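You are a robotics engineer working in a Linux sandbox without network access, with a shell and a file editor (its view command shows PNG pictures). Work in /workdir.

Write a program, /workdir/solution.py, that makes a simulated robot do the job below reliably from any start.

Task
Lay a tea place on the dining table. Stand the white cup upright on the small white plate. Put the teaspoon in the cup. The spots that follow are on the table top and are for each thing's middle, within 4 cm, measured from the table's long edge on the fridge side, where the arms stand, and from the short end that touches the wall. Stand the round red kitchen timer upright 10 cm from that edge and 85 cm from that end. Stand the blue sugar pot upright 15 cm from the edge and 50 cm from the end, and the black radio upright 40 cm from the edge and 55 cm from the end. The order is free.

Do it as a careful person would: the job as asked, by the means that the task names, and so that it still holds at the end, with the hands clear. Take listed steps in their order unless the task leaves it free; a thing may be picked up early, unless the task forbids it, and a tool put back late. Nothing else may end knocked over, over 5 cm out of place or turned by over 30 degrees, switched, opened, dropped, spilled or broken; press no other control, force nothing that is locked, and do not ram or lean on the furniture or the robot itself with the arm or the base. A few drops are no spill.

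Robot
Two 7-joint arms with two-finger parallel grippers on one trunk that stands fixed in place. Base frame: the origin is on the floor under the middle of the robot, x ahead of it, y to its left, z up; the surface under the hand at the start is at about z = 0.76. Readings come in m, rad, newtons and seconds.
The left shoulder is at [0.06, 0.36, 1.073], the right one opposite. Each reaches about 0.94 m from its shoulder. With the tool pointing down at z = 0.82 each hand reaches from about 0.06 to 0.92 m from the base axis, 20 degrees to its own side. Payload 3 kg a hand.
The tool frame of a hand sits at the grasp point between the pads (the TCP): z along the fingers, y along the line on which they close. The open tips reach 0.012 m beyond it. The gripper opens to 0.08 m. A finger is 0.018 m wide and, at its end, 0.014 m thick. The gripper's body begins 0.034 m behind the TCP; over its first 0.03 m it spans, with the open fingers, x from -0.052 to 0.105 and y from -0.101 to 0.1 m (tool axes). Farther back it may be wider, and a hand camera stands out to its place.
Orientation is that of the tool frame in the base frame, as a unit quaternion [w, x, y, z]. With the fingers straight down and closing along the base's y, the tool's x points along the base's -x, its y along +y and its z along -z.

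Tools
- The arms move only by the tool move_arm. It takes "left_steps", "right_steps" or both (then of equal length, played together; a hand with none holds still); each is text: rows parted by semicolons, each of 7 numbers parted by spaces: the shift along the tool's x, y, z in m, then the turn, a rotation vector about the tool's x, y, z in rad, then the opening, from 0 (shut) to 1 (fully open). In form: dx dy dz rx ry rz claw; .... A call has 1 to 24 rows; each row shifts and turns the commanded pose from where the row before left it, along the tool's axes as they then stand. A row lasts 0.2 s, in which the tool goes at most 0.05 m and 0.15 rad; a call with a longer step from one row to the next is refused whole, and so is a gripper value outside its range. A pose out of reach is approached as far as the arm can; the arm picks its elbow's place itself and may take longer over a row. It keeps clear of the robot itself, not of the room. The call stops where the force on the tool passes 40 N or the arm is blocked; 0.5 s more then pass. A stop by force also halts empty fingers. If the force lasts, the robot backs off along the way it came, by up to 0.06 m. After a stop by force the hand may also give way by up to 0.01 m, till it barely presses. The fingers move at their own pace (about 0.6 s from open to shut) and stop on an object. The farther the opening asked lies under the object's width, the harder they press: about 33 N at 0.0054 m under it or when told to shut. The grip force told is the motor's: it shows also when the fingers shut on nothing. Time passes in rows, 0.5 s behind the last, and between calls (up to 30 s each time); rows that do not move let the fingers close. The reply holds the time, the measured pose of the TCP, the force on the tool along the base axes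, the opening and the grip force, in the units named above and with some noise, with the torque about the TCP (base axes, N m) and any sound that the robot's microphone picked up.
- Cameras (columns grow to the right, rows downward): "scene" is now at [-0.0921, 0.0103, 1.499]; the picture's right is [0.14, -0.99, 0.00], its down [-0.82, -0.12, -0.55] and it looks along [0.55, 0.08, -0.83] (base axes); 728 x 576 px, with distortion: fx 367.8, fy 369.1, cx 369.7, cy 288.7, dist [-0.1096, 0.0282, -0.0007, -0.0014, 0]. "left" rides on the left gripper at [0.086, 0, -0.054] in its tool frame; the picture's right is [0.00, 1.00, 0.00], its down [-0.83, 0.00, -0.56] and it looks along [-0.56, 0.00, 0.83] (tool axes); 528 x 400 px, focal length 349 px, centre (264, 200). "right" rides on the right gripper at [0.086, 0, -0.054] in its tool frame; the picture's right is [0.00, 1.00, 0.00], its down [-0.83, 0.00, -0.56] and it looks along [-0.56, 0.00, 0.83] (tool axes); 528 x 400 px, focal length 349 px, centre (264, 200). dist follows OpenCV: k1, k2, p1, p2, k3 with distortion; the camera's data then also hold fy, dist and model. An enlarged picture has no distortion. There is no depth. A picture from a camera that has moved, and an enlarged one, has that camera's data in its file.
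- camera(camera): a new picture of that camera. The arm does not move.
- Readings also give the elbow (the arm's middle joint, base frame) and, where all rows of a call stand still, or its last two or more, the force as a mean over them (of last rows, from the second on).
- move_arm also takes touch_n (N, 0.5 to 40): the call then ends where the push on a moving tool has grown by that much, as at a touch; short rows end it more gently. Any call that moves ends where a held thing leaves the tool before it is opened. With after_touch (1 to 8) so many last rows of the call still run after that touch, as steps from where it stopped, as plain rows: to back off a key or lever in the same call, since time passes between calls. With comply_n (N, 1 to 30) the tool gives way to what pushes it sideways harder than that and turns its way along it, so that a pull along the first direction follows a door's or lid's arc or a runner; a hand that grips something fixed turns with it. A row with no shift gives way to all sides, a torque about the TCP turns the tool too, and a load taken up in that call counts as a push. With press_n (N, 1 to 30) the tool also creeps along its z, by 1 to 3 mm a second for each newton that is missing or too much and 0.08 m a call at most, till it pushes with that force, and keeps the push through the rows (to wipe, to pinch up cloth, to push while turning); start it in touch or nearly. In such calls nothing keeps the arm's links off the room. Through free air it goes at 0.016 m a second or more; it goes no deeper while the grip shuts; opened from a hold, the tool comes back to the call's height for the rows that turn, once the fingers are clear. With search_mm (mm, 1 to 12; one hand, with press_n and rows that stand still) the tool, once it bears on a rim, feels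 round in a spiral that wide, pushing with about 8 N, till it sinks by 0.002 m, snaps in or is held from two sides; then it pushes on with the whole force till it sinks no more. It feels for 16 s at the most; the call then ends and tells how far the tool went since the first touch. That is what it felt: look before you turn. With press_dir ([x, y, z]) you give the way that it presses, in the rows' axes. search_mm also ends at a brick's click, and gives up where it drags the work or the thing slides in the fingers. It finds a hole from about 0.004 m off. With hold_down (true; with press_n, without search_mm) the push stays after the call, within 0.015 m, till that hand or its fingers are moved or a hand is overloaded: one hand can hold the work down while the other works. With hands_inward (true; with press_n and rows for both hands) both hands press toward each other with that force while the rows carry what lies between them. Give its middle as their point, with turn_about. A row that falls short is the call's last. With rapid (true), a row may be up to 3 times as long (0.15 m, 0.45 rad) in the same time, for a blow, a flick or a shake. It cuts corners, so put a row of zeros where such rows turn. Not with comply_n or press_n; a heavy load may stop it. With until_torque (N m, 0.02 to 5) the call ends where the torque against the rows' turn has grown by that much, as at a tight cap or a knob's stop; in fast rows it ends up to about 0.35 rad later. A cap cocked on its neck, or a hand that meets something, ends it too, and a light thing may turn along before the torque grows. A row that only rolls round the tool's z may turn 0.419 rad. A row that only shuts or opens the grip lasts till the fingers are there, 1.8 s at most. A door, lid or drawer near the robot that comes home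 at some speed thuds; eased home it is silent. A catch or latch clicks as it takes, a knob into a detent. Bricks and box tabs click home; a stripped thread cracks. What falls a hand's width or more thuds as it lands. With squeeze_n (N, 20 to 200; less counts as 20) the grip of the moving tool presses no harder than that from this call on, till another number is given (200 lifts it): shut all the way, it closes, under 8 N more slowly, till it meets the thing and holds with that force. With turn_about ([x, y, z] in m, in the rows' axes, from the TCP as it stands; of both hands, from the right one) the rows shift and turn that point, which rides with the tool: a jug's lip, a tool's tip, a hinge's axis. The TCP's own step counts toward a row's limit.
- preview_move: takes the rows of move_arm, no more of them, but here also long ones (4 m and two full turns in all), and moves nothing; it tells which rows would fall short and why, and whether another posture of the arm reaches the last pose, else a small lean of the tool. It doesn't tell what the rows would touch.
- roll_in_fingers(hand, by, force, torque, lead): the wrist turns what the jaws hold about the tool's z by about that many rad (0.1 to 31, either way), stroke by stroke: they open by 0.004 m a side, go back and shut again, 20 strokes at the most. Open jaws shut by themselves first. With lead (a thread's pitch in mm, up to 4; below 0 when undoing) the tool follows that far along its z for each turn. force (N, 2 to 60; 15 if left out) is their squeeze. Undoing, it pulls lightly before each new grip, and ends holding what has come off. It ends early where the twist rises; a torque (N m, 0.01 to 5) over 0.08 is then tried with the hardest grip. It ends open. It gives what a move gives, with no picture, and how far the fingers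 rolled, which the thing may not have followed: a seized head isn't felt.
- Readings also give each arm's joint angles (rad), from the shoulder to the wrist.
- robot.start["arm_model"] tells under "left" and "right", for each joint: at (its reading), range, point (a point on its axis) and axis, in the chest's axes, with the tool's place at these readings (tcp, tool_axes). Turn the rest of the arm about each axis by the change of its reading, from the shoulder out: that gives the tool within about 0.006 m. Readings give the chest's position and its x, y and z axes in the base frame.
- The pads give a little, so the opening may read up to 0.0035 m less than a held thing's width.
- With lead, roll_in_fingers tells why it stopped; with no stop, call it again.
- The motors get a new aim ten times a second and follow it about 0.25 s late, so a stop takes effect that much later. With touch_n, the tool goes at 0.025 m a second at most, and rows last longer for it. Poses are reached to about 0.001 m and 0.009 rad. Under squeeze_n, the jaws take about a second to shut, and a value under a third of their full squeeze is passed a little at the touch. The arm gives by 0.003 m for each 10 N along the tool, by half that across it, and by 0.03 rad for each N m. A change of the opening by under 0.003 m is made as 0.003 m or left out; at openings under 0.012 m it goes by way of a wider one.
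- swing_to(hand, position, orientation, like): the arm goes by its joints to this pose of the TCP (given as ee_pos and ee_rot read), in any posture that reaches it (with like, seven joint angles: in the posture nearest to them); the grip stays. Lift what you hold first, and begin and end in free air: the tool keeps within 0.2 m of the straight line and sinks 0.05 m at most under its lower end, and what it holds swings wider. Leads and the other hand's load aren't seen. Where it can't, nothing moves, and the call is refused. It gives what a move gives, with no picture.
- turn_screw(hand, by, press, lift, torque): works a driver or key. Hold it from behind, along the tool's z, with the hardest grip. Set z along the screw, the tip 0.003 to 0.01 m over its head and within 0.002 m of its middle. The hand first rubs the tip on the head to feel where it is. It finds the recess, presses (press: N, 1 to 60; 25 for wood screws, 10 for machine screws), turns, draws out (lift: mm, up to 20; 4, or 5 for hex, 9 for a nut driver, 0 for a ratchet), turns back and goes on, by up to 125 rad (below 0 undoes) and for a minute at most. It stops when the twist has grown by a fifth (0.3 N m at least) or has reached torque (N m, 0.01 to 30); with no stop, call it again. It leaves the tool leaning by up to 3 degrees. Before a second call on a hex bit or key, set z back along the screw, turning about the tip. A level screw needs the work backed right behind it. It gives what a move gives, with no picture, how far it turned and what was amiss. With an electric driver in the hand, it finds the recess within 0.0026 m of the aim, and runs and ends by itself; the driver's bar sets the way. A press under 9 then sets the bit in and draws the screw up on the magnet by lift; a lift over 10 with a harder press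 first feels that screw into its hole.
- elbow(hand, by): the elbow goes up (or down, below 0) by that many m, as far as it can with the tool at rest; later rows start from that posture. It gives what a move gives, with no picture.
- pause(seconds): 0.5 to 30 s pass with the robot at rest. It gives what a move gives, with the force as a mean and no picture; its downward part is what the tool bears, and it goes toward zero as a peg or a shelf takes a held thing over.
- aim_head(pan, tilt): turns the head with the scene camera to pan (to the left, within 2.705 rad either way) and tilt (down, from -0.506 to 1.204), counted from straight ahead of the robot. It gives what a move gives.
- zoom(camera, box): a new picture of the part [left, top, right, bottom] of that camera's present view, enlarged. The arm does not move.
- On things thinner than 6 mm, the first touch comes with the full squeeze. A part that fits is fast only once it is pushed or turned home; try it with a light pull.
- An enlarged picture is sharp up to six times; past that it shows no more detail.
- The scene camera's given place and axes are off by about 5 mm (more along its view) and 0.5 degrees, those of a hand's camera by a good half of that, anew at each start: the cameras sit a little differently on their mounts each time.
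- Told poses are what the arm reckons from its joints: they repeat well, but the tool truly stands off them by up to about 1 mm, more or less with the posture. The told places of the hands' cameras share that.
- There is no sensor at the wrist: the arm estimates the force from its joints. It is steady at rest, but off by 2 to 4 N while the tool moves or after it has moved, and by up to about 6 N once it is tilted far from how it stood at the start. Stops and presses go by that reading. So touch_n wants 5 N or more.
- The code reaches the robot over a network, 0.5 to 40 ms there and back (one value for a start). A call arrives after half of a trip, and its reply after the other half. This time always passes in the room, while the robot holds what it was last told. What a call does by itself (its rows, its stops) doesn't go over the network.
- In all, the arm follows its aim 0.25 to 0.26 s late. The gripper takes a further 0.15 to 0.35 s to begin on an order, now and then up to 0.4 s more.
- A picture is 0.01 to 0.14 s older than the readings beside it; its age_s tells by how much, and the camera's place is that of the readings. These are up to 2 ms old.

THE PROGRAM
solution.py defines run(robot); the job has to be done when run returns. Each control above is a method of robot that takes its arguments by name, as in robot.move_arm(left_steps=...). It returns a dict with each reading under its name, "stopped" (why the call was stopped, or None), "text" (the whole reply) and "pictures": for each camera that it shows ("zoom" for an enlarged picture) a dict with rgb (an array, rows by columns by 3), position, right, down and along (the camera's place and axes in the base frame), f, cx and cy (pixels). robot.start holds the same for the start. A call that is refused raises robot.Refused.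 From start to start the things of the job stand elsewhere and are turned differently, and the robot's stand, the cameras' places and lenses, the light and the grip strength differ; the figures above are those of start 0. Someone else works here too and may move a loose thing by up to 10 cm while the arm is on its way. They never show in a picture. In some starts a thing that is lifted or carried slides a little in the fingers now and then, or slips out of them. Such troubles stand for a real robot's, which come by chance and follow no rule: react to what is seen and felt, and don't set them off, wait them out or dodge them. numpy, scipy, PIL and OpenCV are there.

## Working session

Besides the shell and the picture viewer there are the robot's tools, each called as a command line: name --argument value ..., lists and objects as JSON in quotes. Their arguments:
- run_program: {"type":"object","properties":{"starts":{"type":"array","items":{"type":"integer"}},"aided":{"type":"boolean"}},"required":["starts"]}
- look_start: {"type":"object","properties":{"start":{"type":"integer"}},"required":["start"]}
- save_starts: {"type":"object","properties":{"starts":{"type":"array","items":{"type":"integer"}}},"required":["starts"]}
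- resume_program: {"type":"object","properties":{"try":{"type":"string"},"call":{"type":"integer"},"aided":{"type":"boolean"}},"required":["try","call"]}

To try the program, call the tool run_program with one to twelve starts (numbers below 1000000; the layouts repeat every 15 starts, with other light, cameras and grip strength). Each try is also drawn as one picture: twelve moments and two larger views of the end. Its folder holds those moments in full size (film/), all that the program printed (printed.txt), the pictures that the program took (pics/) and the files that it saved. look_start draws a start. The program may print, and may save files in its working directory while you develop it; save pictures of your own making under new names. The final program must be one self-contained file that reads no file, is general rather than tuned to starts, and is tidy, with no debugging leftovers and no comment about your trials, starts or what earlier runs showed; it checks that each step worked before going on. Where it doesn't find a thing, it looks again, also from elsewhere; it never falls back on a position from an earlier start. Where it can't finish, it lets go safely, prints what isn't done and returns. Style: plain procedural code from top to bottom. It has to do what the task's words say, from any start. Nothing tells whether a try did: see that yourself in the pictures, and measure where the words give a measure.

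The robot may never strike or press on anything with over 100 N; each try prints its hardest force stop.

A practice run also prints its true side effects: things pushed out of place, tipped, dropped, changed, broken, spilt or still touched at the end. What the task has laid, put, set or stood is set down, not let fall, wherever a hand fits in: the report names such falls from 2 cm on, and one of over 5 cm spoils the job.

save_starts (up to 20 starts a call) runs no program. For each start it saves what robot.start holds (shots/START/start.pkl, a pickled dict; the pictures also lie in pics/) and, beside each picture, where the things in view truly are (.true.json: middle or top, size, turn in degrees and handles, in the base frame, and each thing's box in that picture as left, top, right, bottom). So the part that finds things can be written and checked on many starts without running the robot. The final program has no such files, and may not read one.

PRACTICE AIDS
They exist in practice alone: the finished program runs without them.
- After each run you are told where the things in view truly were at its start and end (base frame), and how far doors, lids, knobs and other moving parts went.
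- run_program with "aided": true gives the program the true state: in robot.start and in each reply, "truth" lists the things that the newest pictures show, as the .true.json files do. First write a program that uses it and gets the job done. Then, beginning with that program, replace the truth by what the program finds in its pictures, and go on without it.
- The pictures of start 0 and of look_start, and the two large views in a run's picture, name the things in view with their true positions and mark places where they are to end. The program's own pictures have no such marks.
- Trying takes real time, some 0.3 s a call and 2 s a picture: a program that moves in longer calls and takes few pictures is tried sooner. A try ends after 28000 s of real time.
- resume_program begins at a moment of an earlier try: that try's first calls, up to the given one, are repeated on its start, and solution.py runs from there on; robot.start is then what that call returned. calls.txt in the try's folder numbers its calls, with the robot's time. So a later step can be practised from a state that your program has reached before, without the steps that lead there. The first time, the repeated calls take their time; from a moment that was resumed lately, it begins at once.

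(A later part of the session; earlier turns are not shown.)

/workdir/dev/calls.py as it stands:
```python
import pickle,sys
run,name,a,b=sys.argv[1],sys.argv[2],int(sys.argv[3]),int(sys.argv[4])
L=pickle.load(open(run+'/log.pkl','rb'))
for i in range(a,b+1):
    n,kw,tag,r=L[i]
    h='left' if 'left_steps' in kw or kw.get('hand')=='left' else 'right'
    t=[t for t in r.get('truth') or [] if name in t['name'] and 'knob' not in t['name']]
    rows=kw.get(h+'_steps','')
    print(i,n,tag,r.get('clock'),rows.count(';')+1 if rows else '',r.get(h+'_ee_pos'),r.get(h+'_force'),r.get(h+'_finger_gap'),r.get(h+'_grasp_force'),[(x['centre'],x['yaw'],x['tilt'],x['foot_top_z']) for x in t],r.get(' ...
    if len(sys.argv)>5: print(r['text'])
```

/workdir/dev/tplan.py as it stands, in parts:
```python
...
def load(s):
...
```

```bash
cd /workdir && python - <<'E'
import pickle,numpy as np
for run in ['020_start110','020_start105']:
  L=pickle.load(open(f'runs/{run}/log.pkl','rb'));last=None;print(run)
  for i,(n,kw,tag,r) in enumerate(L):
    for t in r.get('truth') or []:
        if t['name']=='dessert plate':
            c=np.array(t['centre'])
            if last is not None and np.abs(c-last).max()>0.0025: print(i,n,tag,r['clock'],c,r.get('right_ee_pos'),r.get('right_finger_gap'))
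            last=c
E
python dev/calls.py runs/020_start110 cup 56 68 | cut -c1-230
```

```text
020_start110
63 move_arm  121.0 [ 0.463 -0.025  0.772] [0.4457, -0.0117, 0.8528] 0.08
020_start105
90 move_arm  172.6 [ 0.636 -0.136  0.772] [0.5955, -0.2014, 0.8534] 0.0799
92 move_arm  177.4 [ 0.638 -0.133  0.772] [0.5953, -0.2017, 0.8534] 0.0
128 move_arm  255.8 [ 0.646 -0.133  0.772] [0.3997, -0.5, 1.2604] 0.0799
130 move_arm  260.9 [ 0.655 -0.129  0.772] [0.3997, -0.4999, 1.2604] 0.0799
56 move_arm reach_for 110.6 3 [0.6385, -0.2749, 0.8084] [1.3, 0.2, 2.2] 0.08 0.0 [([0.655, -0.281, 0.795], -12.0, 0, [0.76, 0.83])]  
57 camera reach_for None  None None None None [([0.655, -0.281, 0.795], -12.0, 0, [0.76, 0.83])]  
58 zoom reach_for None  None None None None [([0.655, -0.281, 0.795], -12.0, 0, [0.76, 0.83])]  
59 zoom reach_for None  None None None None [([0.655, -0.281, 0.795], -12.0, 0, [0.76, 0.83])]  
60 move_arm  115.0 1 [0.6384, -0.2756, 0.8084] [0.6, 0.7, 1.6] 0.0635 22.0 [([0.656, -0.28, 0.795], -12.0, 0, [0.76, 0.83])]  
61 move_arm  116.2 3 [0.638, -0.2763, 0.8522] [2.8, -2.9, -1.0] 0.0635 22.1 [([0.655, -0.28, 0.839], -12.0, 1, [0.803, 0.874])]  
62 move_arm  119.9 16 [0.4458, -0.0116, 0.8525] [2.2, -2.6, -1.6] 0.0635 21.5 [([0.463, -0.016, 0.839], -12.0, 0, [0.804, 0.874])]  
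63 move_arm  121.0 1 [0.4457, -0.0117, 0.8528] [2.2, -1.1, 1.1] 0.08 0.1 [([0.474, -0.027, 0.799], -11.0, 0, [0.764, 0.834])]  
64 move_arm  121.8 1 [0.4456, -0.0117, 0.8526] [1.9, -1.2, 1.2] 0.08 0.1 [([0.474, -0.027, 0.799], -11.0, 0, [0.764, 0.834])]  
65 move_arm  123.1 1 [0.4456, -0.0117, 0.8526] [2.0, -1.1, 1.2] 0.0 17.6 [([0.474, -0.027, 0.799], -11.0, 0, [0.764, 0.834])]  
66 move_arm let_go 124.4 4 [0.4456, -0.012, 0.9328] [1.2, 0.6, -0.6] 0.0 18.0 [([0.474, -0.027, 0.799], -11.0, 0, [0.764, 0.834])]  
67 move_arm park/travel 126.9 6 [0.4463, -0.0108, 1.1593] [2.8, -0.2, 0.7] 0.0 17.2 [([0.474, -0.027, 0.799], -11.0, 0, [0.764, 0.834])]  
68 swing_to park 129.3  [0.4004, -0.5, 1.2595] [3.3, -1.0, 0.6] 0.0 16.9 [([0.474, -0.027, 0.799], -11.0, 0, [0.764, 0.834])]  
```

```bash
cd /workdir; ls; wc -l src/*.py; ls dev
```

```text
dev
pics
runs
shots
solution.py
solution_v1.py
src
src_bak_pre_tidy
src_bak_v1
src_bak_v2
start0
summ.py
  284 src/a_head.py
  284 src/b_plan.py
   92 src/c_move.py
  114 src/d_view.py
   11 src/dev_cupdrop.py
   15 src/dev_drops.py
   27 src/dev_exp.py
   40 src/dev_exp_spoon.py
   20 src/dev_log.py
  101 src/dev_truth.py
   79 src/dev_wrap.py
  126 src/e_model.py
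  192 src/f_find.py
   97 src/g_look.py
  190 src/h_job.py
 1672 total
base.pkl
base.py
base_new.txt
base_new2.txt
base_old.txt
calls.py
data.py
elb.py
env.py
meas.py
mont.py
moves.py
newdata.py
sheet.png
sheet.py
slide.py
solution_old_aided.py
sub.py
t112.py
tcal.py
td_a.txt
tdist.py
tdist1.txt
tdroop.py
tdrop.py
tglob.py
tglob2.py
tloc.py
tmp1.txt
tnear.py
tov.py
tplan.py
ts_a.txt
tune.py
tv_a.txt
twhy.py
```

```bash
cd /workdir; cat src/a_head.py src/b_plan.py
```

```text
"""Lay a tea place: cup on the plate, spoon in the cup, timer, pot and radio on their spots.

The program finds the table and the things by fitting models of their shapes to the cameras' pictures. Then it
plans one move, makes it and looks again, till the pictures show that nothing is left to do.

Lengths are in metres, angles in radians, places in the robot's base frame.
A thing's place and a tool pose are both (x, y, z, yaw, roll, pitch). With all angles zero a thing stands upright on
that point, and a tool points down with its camera on the robot's side. A grip is a tool pose in a thing's own frame.
"things" holds the places by name, "world" all else that is known: the last readings, the table, what has failed.
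The "file" is the recipe file that stands on the table; the "stirrer" is the spoon once it leans in the cup.
"""
import itertools

import cv2
import numpy as np
from scipy.optimize import least_squares
from scipy.spatial import ConvexHull
from scipy.spatial.transform import Rotation

# The things from large to small, the jobs in order of preference, and the spots (from the long edge, from the wall).
THINGS = ("file", "radio", "plate", "pot", "cup", "timer", "spoon")
JOBS = ("timer", "pot", "radio", "cup", "spoon")
SPOTS = {"timer": (0.10, 0.85), "pot": (0.15, 0.50), "radio": (0.40, 0.55)}
MOST_MOVES = 24

# Costs, where making a move at all counts 1: from which a job is hard, from which it is out, and what it is worth.
HARD = 3.0
NO_PLAN = {"cost": 10.0}
JOB_WORTH = 30.0

# The robot: its sides and cameras, where the hands wait, and the height from which they pass over everything.
TABLE_Z = 0.76
UP = np.array([0.0, 0.0, 1.0])
SIDE = {"left": 1, "right": -1}
CAMERAS = ("scene", "left", "right")
PARK = {"left": (0.42, 0.38, 1.26, 0, 0, 0), "right": (0.40, -0.50, 1.26, 0, 0, 0)}
PARK_JOINTS = {"left": [-0.05, -0.6, 0, 2.16, 0, 1.58, -0.05], "right": [-0.39, -0.6, 0, 2.14, 0, 1.58, -0.39]}
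CLEAR_Z = 1.16

# Poses of the left hand (the right one mirrors them) from which its camera looks down on the table.
SCANS = [(0.50, 0.28, 1.16, 0, 0, 0.5), (0.62, 0.20, 1.13, -1.4, 0, 0.15), (0.64, 0.22, 1.13, 1.2, 0, 0.25)]
WIDER_SCANS = [(0.52, 0.05, 1.10, -0.5, 0, 0.4), (0.72, 0.12, 1.08, -1.6, 0, 0.3), (0.74, 0.34, 1.12, 0, 0, 0),
               (0.58, 0.42, 1.16, 1.4, 0, 0.3)]

# Each thing as upright rounded blocks: (shift along x, half length, half width, rounding, height).
# The "rim" is a hollow stand-in for the plate that lets the fingers reach into it and close beside it.
BLOCKS = {
    "cup": [(0, 0, 0, 0.032, 0.070), (0.048, 0.016, 0, 0.007, 0.066)],
    "plate": [(0, 0, 0, 0.075, 0.024)],
    "rim": [(0, 0, 0, 0.068, 0.016)],
    "spoon": [(-0.020, 0.045, 0, 0.006, 0.005), (0.048, 0.008, 0, 0.0145, 0.007)],
    "timer": [(0, 0, 0, 0.031, 0.062)],
    "pot": [(0, 0, 0, 0.068, 0.085)],
    "radio": [(0, 0.115, 0.028, 0.015, 0.160), (0, 0.093, 0, 0.006, 0.192), (0, 0.105, 0.050, 0.010, 0.070)],
    "file": [(0, 0.110, 0.040, 0, 0.310)],
    "stirrer": [(0.028, 0.028, 0, 0.028, 0.130)],
    "wall": [(0, 1.5, 0.05, 0, 1.5)],
}
RADIUS = {"cup": 0.06, "plate": 0.075, "spoon": 0.07, "timer": 0.031, "pot": 0.068, "radio": 0.13}
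PLATE_FLOOR = 0.005
CUP_FLOOR = 0.007
SPOON_TIP = np.array([0.0705, 0, 0.004])
SPOON_IN_CUP = np.array([-0.009, 0, CUP_FLOOR, np.pi, 0, 1.17])

# Fitting: the score from which a fit is good, the share of it that is still fair, the steps of a fine search,
# for things that are not round the arm that turns such a step into an angle, and how far a fallen thing is looked
# for rolled and pitched, in steps of 0.15.
GOOD_FIT = {"file": 0.34, "radio": 0.24, "pot": 0.24, "plate": 0.22, "cup": 0.27, "timer": 0.28, "spoon": 0.33,
            "handle": 0.15, "stirrer": 0.2}
FAIR = 0.7
FINE_STEPS = (0.0025, 0.0012, 0.0006)
TURN_ARM = {"spoon": 0.06, "radio": 0.11, "file": 0.11, "long edge": 0.6}
LEAN_STEPS = {"cup": (6, 6), "timer": (6, 6), "pot": (1, 1), "spoon": (0, 2)}

# Gripping: how far from the grip the hand stops to look, first and last, and the least lift for a carry.
HOVER = 0.09
NEAR = {"cup": 0.045, "timer": 0.05, "pot": 0.042, "radio": 0.035, "spoon": 0.025}
LIFT = 0.025

# The finger gap on the way to a thing, the squeeze in newtons, and what the gap reads with the thing and without.
OPEN_GAP = {"cup": 0.08, "timer": 0.08, "pot": 0.04, "radio": 0.04, "spoon": 0.03}
SQUEEZE = {"cup": 20, "timer": 20, "pot": 30, "radio": 20, "spoon": 30}
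HELD_GAP = {"cup": (0.056, 0.068), "timer": (0.054, 0.066), "pot": (0.0008, 0.012),
            "radio": (0.005, 0.018), "spoon": (0.002, 0.015)}
EMPTY_GAP = 0.0008


# ---------------------------------------------------------------- geometry

def wrap(angle):
    return (angle + np.pi) % (2 * np.pi) - np.pi


def unit(vectors):
    return vectors / np.maximum(np.linalg.norm(vectors, axis=-1, keepdims=True), 1e-9)


def apart(first, second):
    """The level distance between places."""
    return np.linalg.norm(np.asarray(first)[..., :2] - np.asarray(second)[..., :2], axis=-1)


def heading(angle):
    return np.stack([np.cos(angle), np.sin(angle), 0 * angle], -1)


def turned(points, angle):
    """Points turned about the vertical."""
    points = np.asarray(points, float)
    return (points[..., :1] * heading(angle) + points[..., 1:2] * heading(angle + np.pi / 2)
            + points[..., 2:3] * UP)


def upright(point, yaw=0.0):
    return np.r_[point[:3], yaw, 0, 0]


def leans(place):
    """Whether a thing is tilted or propped up, not standing on the table or on the plate's floor."""
    return place[4:].any() or place[2] > TABLE_Z + PLATE_FLOOR + 0.001


def axes_of(poses):
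    """The turn of places or poses, as a matrix whose columns are their own x, y and z."""
    angles = np.moveaxis(np.asarray(poses, float)[..., 3:], -1, 0)
    (cos_y, cos_r, cos_p), (sin_y, sin_r, sin_p) = np.cos(angles), np.sin(angles)
    rows = [[cos_y * cos_p - sin_y * sin_r * sin_p, -sin_y * cos_r, cos_y * sin_p + sin_y * sin_r * cos_p],
            [sin_y * cos_p + cos_y * sin_r * sin_p, cos_y * cos_r, sin_y * sin_p - cos_y * sin_r * cos_p],
            [-cos_r * sin_p, sin_r, cos_r * cos_p]]
    return np.moveaxis(np.array(rows), (0, 1), (-2, -1))


def tool_axes(poses):
    return axes_of(poses) * (-1, 1, -1)


def pose_of(points, axes):
    angles = [np.arctan2(-axes[..., 0, 1], axes[..., 1, 1]), np.arcsin(np.clip(axes[..., 2, 1], -1, 1)),
              np.arctan2(-axes[..., 2, 0], axes[..., 2, 2])]
    return np.concatenate([points, np.stack(angles, -1)], -1)


def combined(outer, inner):
    """Poses that are given in the frame of the outer ones, in the base frame."""
    axes = axes_of(outer)
    return pose_of(outer[..., :3] + (axes @ inner[..., :3, None])[..., 0], axes @ axes_of(inner))


def shifted(poses, shift):
    poses = np.array(poses, float)
    poses[..., :3] += shift
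    return poses


def backed_off(poses, distance):
    """Tool poses drawn back along the fingers."""
    return shifted(poses, -distance * tool_axes(poses)[..., 2])


def with_tool(poses, points):
    """Points given in the tool frame, for each of the poses."""
    return poses[..., None, :3] + points @ np.swapaxes(tool_axes(poses), -1, -2)


def same_pose(first, second):
    return np.linalg.norm(first[:3] - second[:3]) < 0.008 and np.abs(first[3:] - second[3:]).max() < 0.08


def between(start, end, step, turn):
    """Poses from start (left out) to end, at most step and turn apart."""
    change = end - start
    count = max(np.linalg.norm(change[:3]) / step, np.abs(change[3:]).sum() / turn, 1)
    return np.linspace(start, end, int(np.ceil(count)) + 1)[1:]


def outside(a, b):
    """Signed distance from the corner a <= 0, b <= 0."""
    return np.sqrt(np.maximum(a, 0) ** 2 + np.maximum(b, 0) ** 2) + np.minimum(np.maximum(a, b), 0)


def distance_to(things, points):
    """Distance of each point from the nearest of the things."""
    flat = points.reshape(-1, 3).T.astype(np.float32, order="C")
    nearest = np.ones_like(flat[0])
    for name, place in things.items():
        along, across, up = np.float32(axes_of(place).T) @ (flat - np.float32(place[:3, None]))
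        for shift, length, width, rounding, height in BLOCKS[name]:
            side = outside(np.abs(along - shift) - length, np.abs(across) - width) - rounding
            nearest = np.minimum(nearest, outside(np.abs(side) if name == "rim" else side, up - height))
    return nearest.reshape(points.shape[:-1])


def footprint(name):
    """Points that cover a thing's underside, in its own frame."""
    points = []
    for shift, length, width, rounding, _ in BLOCKS[name]:
        xs = np.linspace(-length, length, int(length / 0.012) + 1 + (length > 0))
        core = [(shift + x, y, 0) for x in xs for y in {-width, width}]
        points += core
        for x, y, _ in core:
            count = 20 if not length else 8 if abs(x - shift) == length else 2
            points += list((x, y, 0) + rounding * heading(np.pi / 2 + np.arange(count) * 2 * np.pi / count))
    return np.array(points, float)


def without(things, *names):
    return {name: place for name, place in things.items() if name not in names}


def on_table(table, from_edge, from_end):
    """The point of the table top at these distances from its near edge and its wall end."""
    return table[:3] + turned(np.stack([from_edge, -np.asarray(from_end), 0 * np.asarray(from_end)], -1), table[3])


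def table_measures(table, points):
    """The distances of points from the table's near edge and its wall end."""
    return turned(points[..., :3] - table[:3], -table[3])[..., :2] * (1, -1)


# ---------------------------------------------------------------- the robot's own shape

def hand_balls(gap):
    """The hand as balls (x, y, z, radius) in the tool frame; the first four are the fingers."""
    balls = [(0, side * (gap / 2 + out), z, radius) for side in (-1, 1)
             for out, z, radius in ((0.007, 0.002, 0.011), (0.013, -0.020, 0.014))]
    for y in np.linspace(-0.094, 0.094, 11):
        balls += [(x, y, -0.040, 0.007) for x in (-0.016, 0.016)] + [(0, 0.8 * y, -0.080, 0.030)]
    balls += [(-0.044, y, z, 0.010) for y in (-0.015, 0.015) for z in (-0.046, -0.075)]
    balls += [(0.090, 0, -0.062, 0.022), (0.055, 0, -0.085, 0.012), (0, 0, -0.125, 0.050),
              (0.050, 0.030, -0.140, 0.035), (0.050, -0.030, -0.140, 0.035), (0, 0, -0.200, 0.058)]
    return np.array(balls)


def shoulder_of(hand):
    return np.array([0.06, 0.36 * SIDE[hand], 1.073])


def arm_shape(hand, poses):
    """For tool poses, with the elbow up: balls along the arm, and how awkward each pose is."""
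    axes = tool_axes(poses)
    fingers = axes[..., 2]
    shoulder = shoulder_of(hand)
    flange = poses[..., :3] - 0.207 * fingers
    azimuth = np.arctan2(flange[..., 1] - shoulder[1], flange[..., 0] - shoulder[0])
    sideways = heading(azimuth + np.pi / 2)
    outward = unit(np.cross(fingers, sideways))
    wrist = flange - 0.088 * outward
    span = np.linalg.norm(wrist - shoulder, axis=-1, keepdims=True)
    line = (wrist - shoulder) / span
    part = np.clip((span ** 2 + 0.327 ** 2 - 0.393 ** 2) / (2 * span), -0.327, 0.327)
    elbow = shoulder + part * line + np.sqrt(0.327 ** 2 - part ** 2) * unit(np.cross(line, sideways))
    centres = [wrist + share * (elbow - wrist) for share in (0, 0.15, 0.3, 0.5, 0.75, 1)]
    centres += [wrist + share * (elbow - wrist) - 0.075 * SIDE[hand] * sideways for share in (0, 0.2)]

    bend = np.arcsin(np.clip((unit(wrist - elbow) * outward).sum(-1), -1, 1)) - 0.2
    lean = np.abs((fingers * sideways).sum(-1)) / (np.abs(bend) + 0.25)
    twist = SIDE[hand] * (poses[..., 3] - azimuth)
    span = span[..., 0]
    possible = (span > 0.235) & (span < 0.708) & (bend > -0.42) & (twist > -3.5) & (twist < 1.93)
    strain = (lean + 2 * np.maximum(-bend, 0) + 12 * np.maximum(span - 0.67, 0)
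              + 0.08 * np.abs(twist) + 1.5 * np.maximum(np.abs(twist + 0.79) - 2.3, 0))
    return np.stack(centres, -2), np.where(possible, strain, np.inf)


def in_twist_range(hand, poses):
    """The same poses with the whole turns of yaw that the last joint can make."""
    poses = np.array(poses, float)
    middle = np.arctan2(poses[..., 1] - 0.36 * SIDE[hand], poses[..., 0] - 0.06) - 0.79 * SIDE[hand]
    poses[..., 3] = middle + wrap(poses[..., 3] - middle)
    return poses


def clearance(hand, poses, gap, things, load=None):
    """For each tool pose: the least room around hand, arm and load, and the arm's strain."""
    balls = hand_balls(gap)
    centres = with_tool(poses, balls[:, :3])
    arm, strain = arm_shape(hand, poses)
    room = np.minimum((distance_to(things, centres) - balls[:, 3]).min(-1),
                      (distance_to(things, arm) - 0.065).min(-1))
    room = np.minimum(room, 2 * (centres[..., 4:, 2] - balls[4:, 3] - TABLE_Z).min(-1))
    if load is not None:
        room = np.minimum(room, distance_to(things, with_tool(poses, load)).min(-1))
    return room, strain


# ---------------------------------------------------------------- planning
# A plan names a thing, a hand and a grip, the tool poses at which it picks and puts, the ways to them and a cost.

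def grips(name):
    """Ways to hold a thing: tool poses in its own frame, and the cost of each."""
    options = []
    yaws = np.arange(24) * np.pi / 12
    if name == "cup":
        options = [((0, 0, 0.048 + 0.03 * abs(pitch), yaw, 0, pitch), 1.5 * abs(pitch) + abs(np.sin(yaw)) * 0.3)
                   for yaw in yaws if abs(np.cos(yaw)) > 0.6 for pitch in (0, -0.3, 0.3)]
    elif name == "timer":
        options = [((0, 0, 0.032 + 0.028 * abs(pitch), yaw, 0, pitch), 3 * abs(pitch))
                   for yaw in yaws for pitch in (0, -0.25, 0.25, -0.5)]
    elif name == "pot":
        options = [((*(0.065 * heading(yaw + side * np.pi / 2))[:2], 0.064 + 0.03 * abs(pitch), yaw, 0, pitch),
                    2 * abs(pitch)) for yaw in yaws for side in (-1, 1) for pitch in (0, -0.25, 0.25)]
    elif name == "radio":
        options = [((0, 0, 0.186 + 0.004 * abs(roll), yaw, roll, pitch), 1.2 * abs(roll) + 2 * abs(pitch))
                   for yaw in (0, np.pi) for roll in np.arange(-3, 4) * 0.15 for pitch in np.arange(-3, 4) * 0.15]
    elif name == "spoon":
        for yaw, pitch in [(np.pi, 0.6), (np.pi, 0.5), (np.pi, 0.35), (np.pi, 0.2), (0, -0.2), (0, 0)]:
            height = 0.012 * np.cos(pitch) + 0.009 * abs(np.sin(pitch))
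            options += [((x, 0, height, yaw, 0, pitch), 0.6 - abs(pitch) + 10 * abs(x + 0.04))
                        for x in (-0.063, -0.055, -0.04, -0.03, -0.01, 0.015)]
    poses, costs = np.array([pose for pose, _ in options]), np.array([cost for _, cost in options])
    balls = hand_balls(OPEN_GAP[name])[4:]
    room = (distance_to({name: np.zeros(6)}, with_tool(poses, balls[:, :3])) - balls[:, 3]).min(-1)
    return poses[room > 0.002], costs[room > 0.002]


def in_hand(grip, points):
    """Points of a thing's own frame in the frame of the tool that holds it."""
    return (points - grip[:3]) @ tool_axes(grip)


def held_place(pose, grip):
    """The place of a thing that the tool holds with this grip."""
    axes = axes_of(pose) @ axes_of(grip).T
    return pose_of(pose[:3] - axes @ grip[:3], axes)


def cost_of(plan):
    return plan["cost"]


def crowding(room):
    """The cost of having so little room."""
    return np.where(room > 0.006, 1500 * np.maximum(0.04 - room, 0) ** 2, np.inf)


def pickings(hand, things, name):
    """A thing's grips, the tool poses that take them, and what each costs this hand."""
    all_grips, costs = grips(name)
    picks = in_twist_range(hand, combined(things[name], all_grips))
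    others = {"rim" if other == "plate" else other: place for other, place in without(things, name).items()}
    rooms, strains = zip(*(clearance(hand, backed_off(picks, back), OPEN_GAP[name], others) for back in (0, HOVER)))
    return all_grips, picks, costs + crowding(np.minimum(*rooms)) + np.maximum(*strains)


def plans(hand, things, name, targets):
    """The best ways for a hand to bring a thing to one of the targets (None: into the cup)."""
    all_grips, picks, costs = pickings(hand, things, name)
    in_cup = targets is None
    others = without(things, name)
    options = np.array([(*target[:3], things[name][3] + turn, 0, 0, target[3]) for turn in np.arange(24) * np.pi / 12
                        for target in targets or [(*things["cup"][:3], 0)]])
    places, place_costs = options[:, :6], options[:, 6]
    around = without(others, "plate") if not in_cup and places[0, 2] > TABLE_Z else others
    if not in_cup:
        underside = places[:, None, :3] + turned(footprint(name), places[:, None, 3])
        place_costs = place_costs + crowding(distance_to(around, underside).min(-1))
    which, where = np.nonzero(np.isfinite(costs[:, None] + place_costs))
    if not len(which):
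        return []
    holds_at = combined(SPOON_IN_CUP, shifted(all_grips, -SPOON_TIP)) if in_cup else all_grips
    puts = in_twist_range(hand, combined(places[where], holds_at[which]))
    totals = (costs[which] + place_costs[where] + 0.15 * np.abs(puts[:, 3] - picks[which, 3])
              + np.maximum(arm_shape(hand, puts)[1], arm_shape(hand, shifted(puts, 0.06 * UP))[1]))
    order = np.argsort(totals)[:np.isfinite(totals).sum()]
    found = []
    for batch in np.split(order, np.arange(200, len(order), 200)):
        if not len(batch) or len(found) >= 8 and totals[batch[0]] > found[0]["cost"]:
            break
        room = np.minimum(*(clearance(hand, backed_off(puts[batch], back), OPEN_GAP[name], around)[0]
                            for back in (0, 0.05)))
        found += [{"name": name, "hand": hand, "in cup": in_cup, "cost": cost, "grip": all_grips[which[k]],
                   "pick": picks[which[k]], "put": puts[k], "place": places[where[k]]}
                  for k, cost in zip(batch, totals[batch] + crowding(room)) if np.isfinite(cost)]
        found = sorted(found, key=cost_of)[:8]
    return found


def clear_ways(world, hand, ways, gap, things, load):
    """Those of the ways (first, middle and last pose) that keep their distance; coarse samples are tried first."""
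    ends = ways[:, ::2]
    end_room = np.minimum(clearance(hand, ends, gap, things, load)[0], 0.018)
    alive = np.nonzero((end_room > 0.002).all(-1))[0]
    for count in (1, 2, 4, 8, 16):
        shares = ((np.arange(count) + 0.5) / count * 2 - 1)[:, None]
        first, via, last = (ways[alive, None, k] for k in range(3))
        poses = via + np.abs(shares) * (np.where(shares < 0, first, last) - via)
        room, strain = clearance(hand, poses, gap, things, load)
        gone = np.linalg.norm(poses[:, :, None, :3] - ends[alive, None, :, :3], axis=-1)
        good = np.isfinite(strain) & (room >= np.minimum((end_room[alive, None] + 0.15 * gone).min(-1), 0.02) - 0.002)
        if load is not None:
            points = with_tool(poses, load)
            inward = table_measures(world["table"], points.mean(-2))[..., 0]
            least = table_measures(world["table"], with_tool(ends[0], load).mean(-2))[..., 0].min()
            good &= (points[..., 2].min(-1) > TABLE_Z + 0.012) & (inward > min(0.07, least - 0.005))
        alive = alive[good.all(-1)]
        if not len(alive):
            break
    return ways[alive]


def route(world, hand, start, end, gap, things, load=None, least_rise=0.0, most_rise=0.35):
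    """Waypoints from start to end: up, across (round what is in the way) and down, as low as is clear."""
    asides = np.array([(dx, dy, 0) for dx, dy in itertools.product(np.arange(-4, 5) * 0.06, repeat=2)])
    for rise in [rise for rise in (0, 0.02, 0.045, 0.075, 0.11, 0.15, 0.2, 0.27, 0.35) if rise <= most_rise]:
        first, last = shifted(start, least_rise * UP), shifted(end, least_rise * UP)
        floor = min(first[2], last[2]) + rise
        first[2], last[2] = max(first[2], floor), max(last[2], floor)
        vias = shifted(np.tile((first + last) / 2, (len(asides), 1)), asides)
        lengths = np.linalg.norm((vias - first)[:, :3], axis=1) + np.linalg.norm((vias - last)[:, :3], axis=1)
        order = np.argsort(lengths + 0.2 * np.linalg.norm(asides, axis=1))
        order = order[lengths[order] < lengths.min() + 0.3]
        for batch in np.split(order, (1, 12)):
            ways = np.stack(np.broadcast_arrays(first, vias[batch], last), 1)
            for way in clear_ways(world, hand, ways, gap, things, load):
                return [first, last, end] if batch[0] == order[0] else [*way, end]
    return None


def carry_way(world, things, plan, start, most_rise=0.35):
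    """Waypoints that lift the held thing and bring it above where it is let go."""
    name, hand = plan["name"], plan["hand"]
    others, load = without(things, name), in_hand(plan["grip"], footprint(name))
    if plan["in cup"]:
        over = shifted(plan["put"], 0.09 * UP)
        return route(world, hand, shifted(start, LIFT * UP), over, 0.01, others, load, 0, most_rise)
    way = route(world, hand, start, plan["put"], OPEN_GAP[name], others, load, LIFT, most_rise)
    return way and way[:-1]


def best_plan(world, things, name, targets):
    """The cheapest plan with clear ways to the thing and on to its place; a high carry counts against it."""
    best = NO_PLAN
    for plan in sorted((plan for hand in SIDE for plan in plans(hand, things, name, targets)), key=cost_of):
        if plan["cost"] > best["cost"] - 0.1:
            break
        if any(plan["hand"] == hand and same_pose(plan["pick"], pick) for hand, pick in world["failed"]):
            continue
        plan["carry"] = carry_way(world, things, plan, plan["pick"], (best["cost"] - plan["cost"] - 0.1) / 15)
        plan["approach"] = plan["carry"] and route(world, plan["hand"], np.array(PARK[plan["hand"]], float),
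                                                   backed_off(plan["pick"], HOVER), OPEN_GAP[name], things)
        if plan["approach"]:
            plan["cost"] += 15 * (plan["carry"][0][2] - plan["pick"][2] - LIFT)
            best = plan
    return best


def goal_targets(world, things, name):
    """Where a thing is to end, as (x, y, z, cost); None for the spoon, which goes into the cup."""
    if name == "spoon":
        return None
    if name == "cup":
        return [(*things["plate"][:2], TABLE_Z + PLATE_FLOOR, 0)]
    spot = on_table(world["table"], *SPOTS[name])
    return [(*spot, 0)] + [(*(spot + 0.02 * heading(k * np.pi / 3)), 1.0) for k in range(6)]


def is_done(world, things, name):
    if name in world["unseen"]:
        return False
    if name == "spoon":
        return "stirrer" in things
    if name not in things or leans(things[name]) or name == "cup" and "plate" not in things:
        return False
    return apart(things[name], goal_targets(world, things, name)[0]) < (0.015 if name == "cup" else 0.03)


def open_jobs(world, things):
    return tuple(name for name in JOBS if not is_done(world, things, name))


def free_targets(world, things, name):
    """Spots to set a thing down at for a while, as (x, y, z, cost): roomy, on its way and off the others' spots."""
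    grid = np.meshgrid(np.arange(0.12, 0.56, 0.05), np.arange(0.25, 1.25, 0.05))
    spots = on_table(world["table"], grid[0].ravel(), grid[1].ravel())
    here = things[name][:3]
    goal = on_table(world["table"], *SPOTS[name]) if name in SPOTS else things.get("plate", here)[:3]
    room = distance_to(without(things, name), spots) - min(RADIUS[name], 0.06)
    costs = 3 * (apart(spots, here) + apart(spots, goal) - apart(goal, here))
    for other in without(SPOTS, name):
        costs += 1.5 * (apart(spots, on_table(world["table"], *SPOTS[other])) < RADIUS[name] + RADIUS[other] + 0.03)
    chosen = []
    for index in np.argsort(costs + 8 * np.maximum(0.06 - room, 0)):
        if room[index] > 0.015 and all(apart(spots[index], other) > 0.07 for other in chosen + [here]):
            chosen.append((*spots[index], costs[index]))
    return chosen[:24]


def after(things, plan):
    """The things as they will stand after a move."""
    return {**without(things, plan["name"]), "stirrer" if plan["in cup"] else plan["name"]: plan["place"]}


def job_plan(world, things, name):
    """The best plan that does a job in one move."""
    needed = {"cup": ("cup", "plate")}.get(name, (name,))
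    if any(thing not in things or thing in world["unseen"] for thing in needed):
        return NO_PLAN
    if name == "spoon" and not is_done(world, things, "cup"):
        return NO_PLAN
    return best_plan(world, things, name, goal_targets(world, things, name))


def gain(order):
    """What an order of plans is worth: the more jobs and the cheaper, the more."""
    return round(sum(JOB_WORTH - 1 - cost_of(plan) for plan in order), 1)


def best_order(world, things, known):
    """The plans for the open jobs in their cheapest order; jobs that no order allows are left out."""
    jobs = open_jobs(world, things)
    if jobs not in known:
        firsts = [plan for plan in (job_plan(world, things, name) for name in jobs) if plan is not NO_PLAN]
        known[jobs] = max([[plan] + best_order(world, after(things, plan), known) for plan in firsts] + [[]], key=gain)
    return known[jobs]


def effort(world, things, name):
    """What a job will cost once it has its turn: one move, or about two if the thing can at least be picked up."""
    ready = dict(things)
    if name == "spoon" and "cup" in things and "plate" in things:
        ready["cup"] = upright(goal_targets(world, things, "cup")[0], things["cup"][3])
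    two_moves = 5 + min(pickings(hand, things, name)[2].min() for hand in SIDE)
    return min(cost_of(job_plan(world, ready, name)), two_moves)


def helping_plans(world, things, name, limit):
    """Moves that make a job easier than the limit, the best first: of a thing in its way, or its own part way."""
    fixed = [name] + world["unseen"] + ["cup"] * ("stirrer" in things)
    movable = [other for other in JOBS if other in things and other not in fixed]
    groups = (group for size in (1, 2, 3) for group in itertools.combinations(movable, size))
    blockers = next((group for group in groups if effort(world, without(things, *group), name) < limit - 1), ())
    found = []
    for mover in blockers + (name,):
        rest = [other for other in blockers if mover not in (other, name)]
        for target in free_targets(world, things, mover):
            plan = best_plan(world, things, mover, [target])
            if cost_of(plan) < limit - 1:
                then = effort(world, without(after(things, plan), *rest), name)
                found += [(1 + cost_of(plan) + len(rest) + then, plan)] * int(then < limit - 1)
    return [plan for _, plan in sorted(found, key=lambda option: option[0])]


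def helping_runs(world, things, name, limit, depth=4):
    """Some runs of helping moves, each going on till the job is easy or nothing helps any more."""
    limit = min(limit, effort(world, things, name))
    if limit < HARD or not depth:
        return []
    return [[plan] + next(iter(helping_runs(world, after(things, plan), name, np.inf, depth - 1)), [])
            for plan in helping_plans(world, things, name, limit)[:depth if depth == 4 else 1]]


def outlook(world, things, moves):
    """What it all comes to, with these moves first and the open jobs after them; and all those plans."""
    for plan in moves:
        things = after(things, plan)
    order = best_order(world, things, {})
    return gain(moves + order) - JOB_WORTH * (len(moves) + len(open_jobs(world, things))), moves + order


def next_plan(world, things):
    """The move to make now: the first of the best order, or of a run that helps a job which is hard in any order."""
    options = [outlook(world, things, [])]
    costs = {plan["name"]: cost_of(plan) for plan in options[0][1]}
    for name in open_jobs(world, things):
        if name in things and name not in world["unseen"]:
            runs = helping_runs(world, things, name, costs.get(name, np.inf))
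            options += [outlook(world, things, moves) for moves in runs]
    return next(iter(max(options, key=lambda option: option[0])[1]), NO_PLAN)
```

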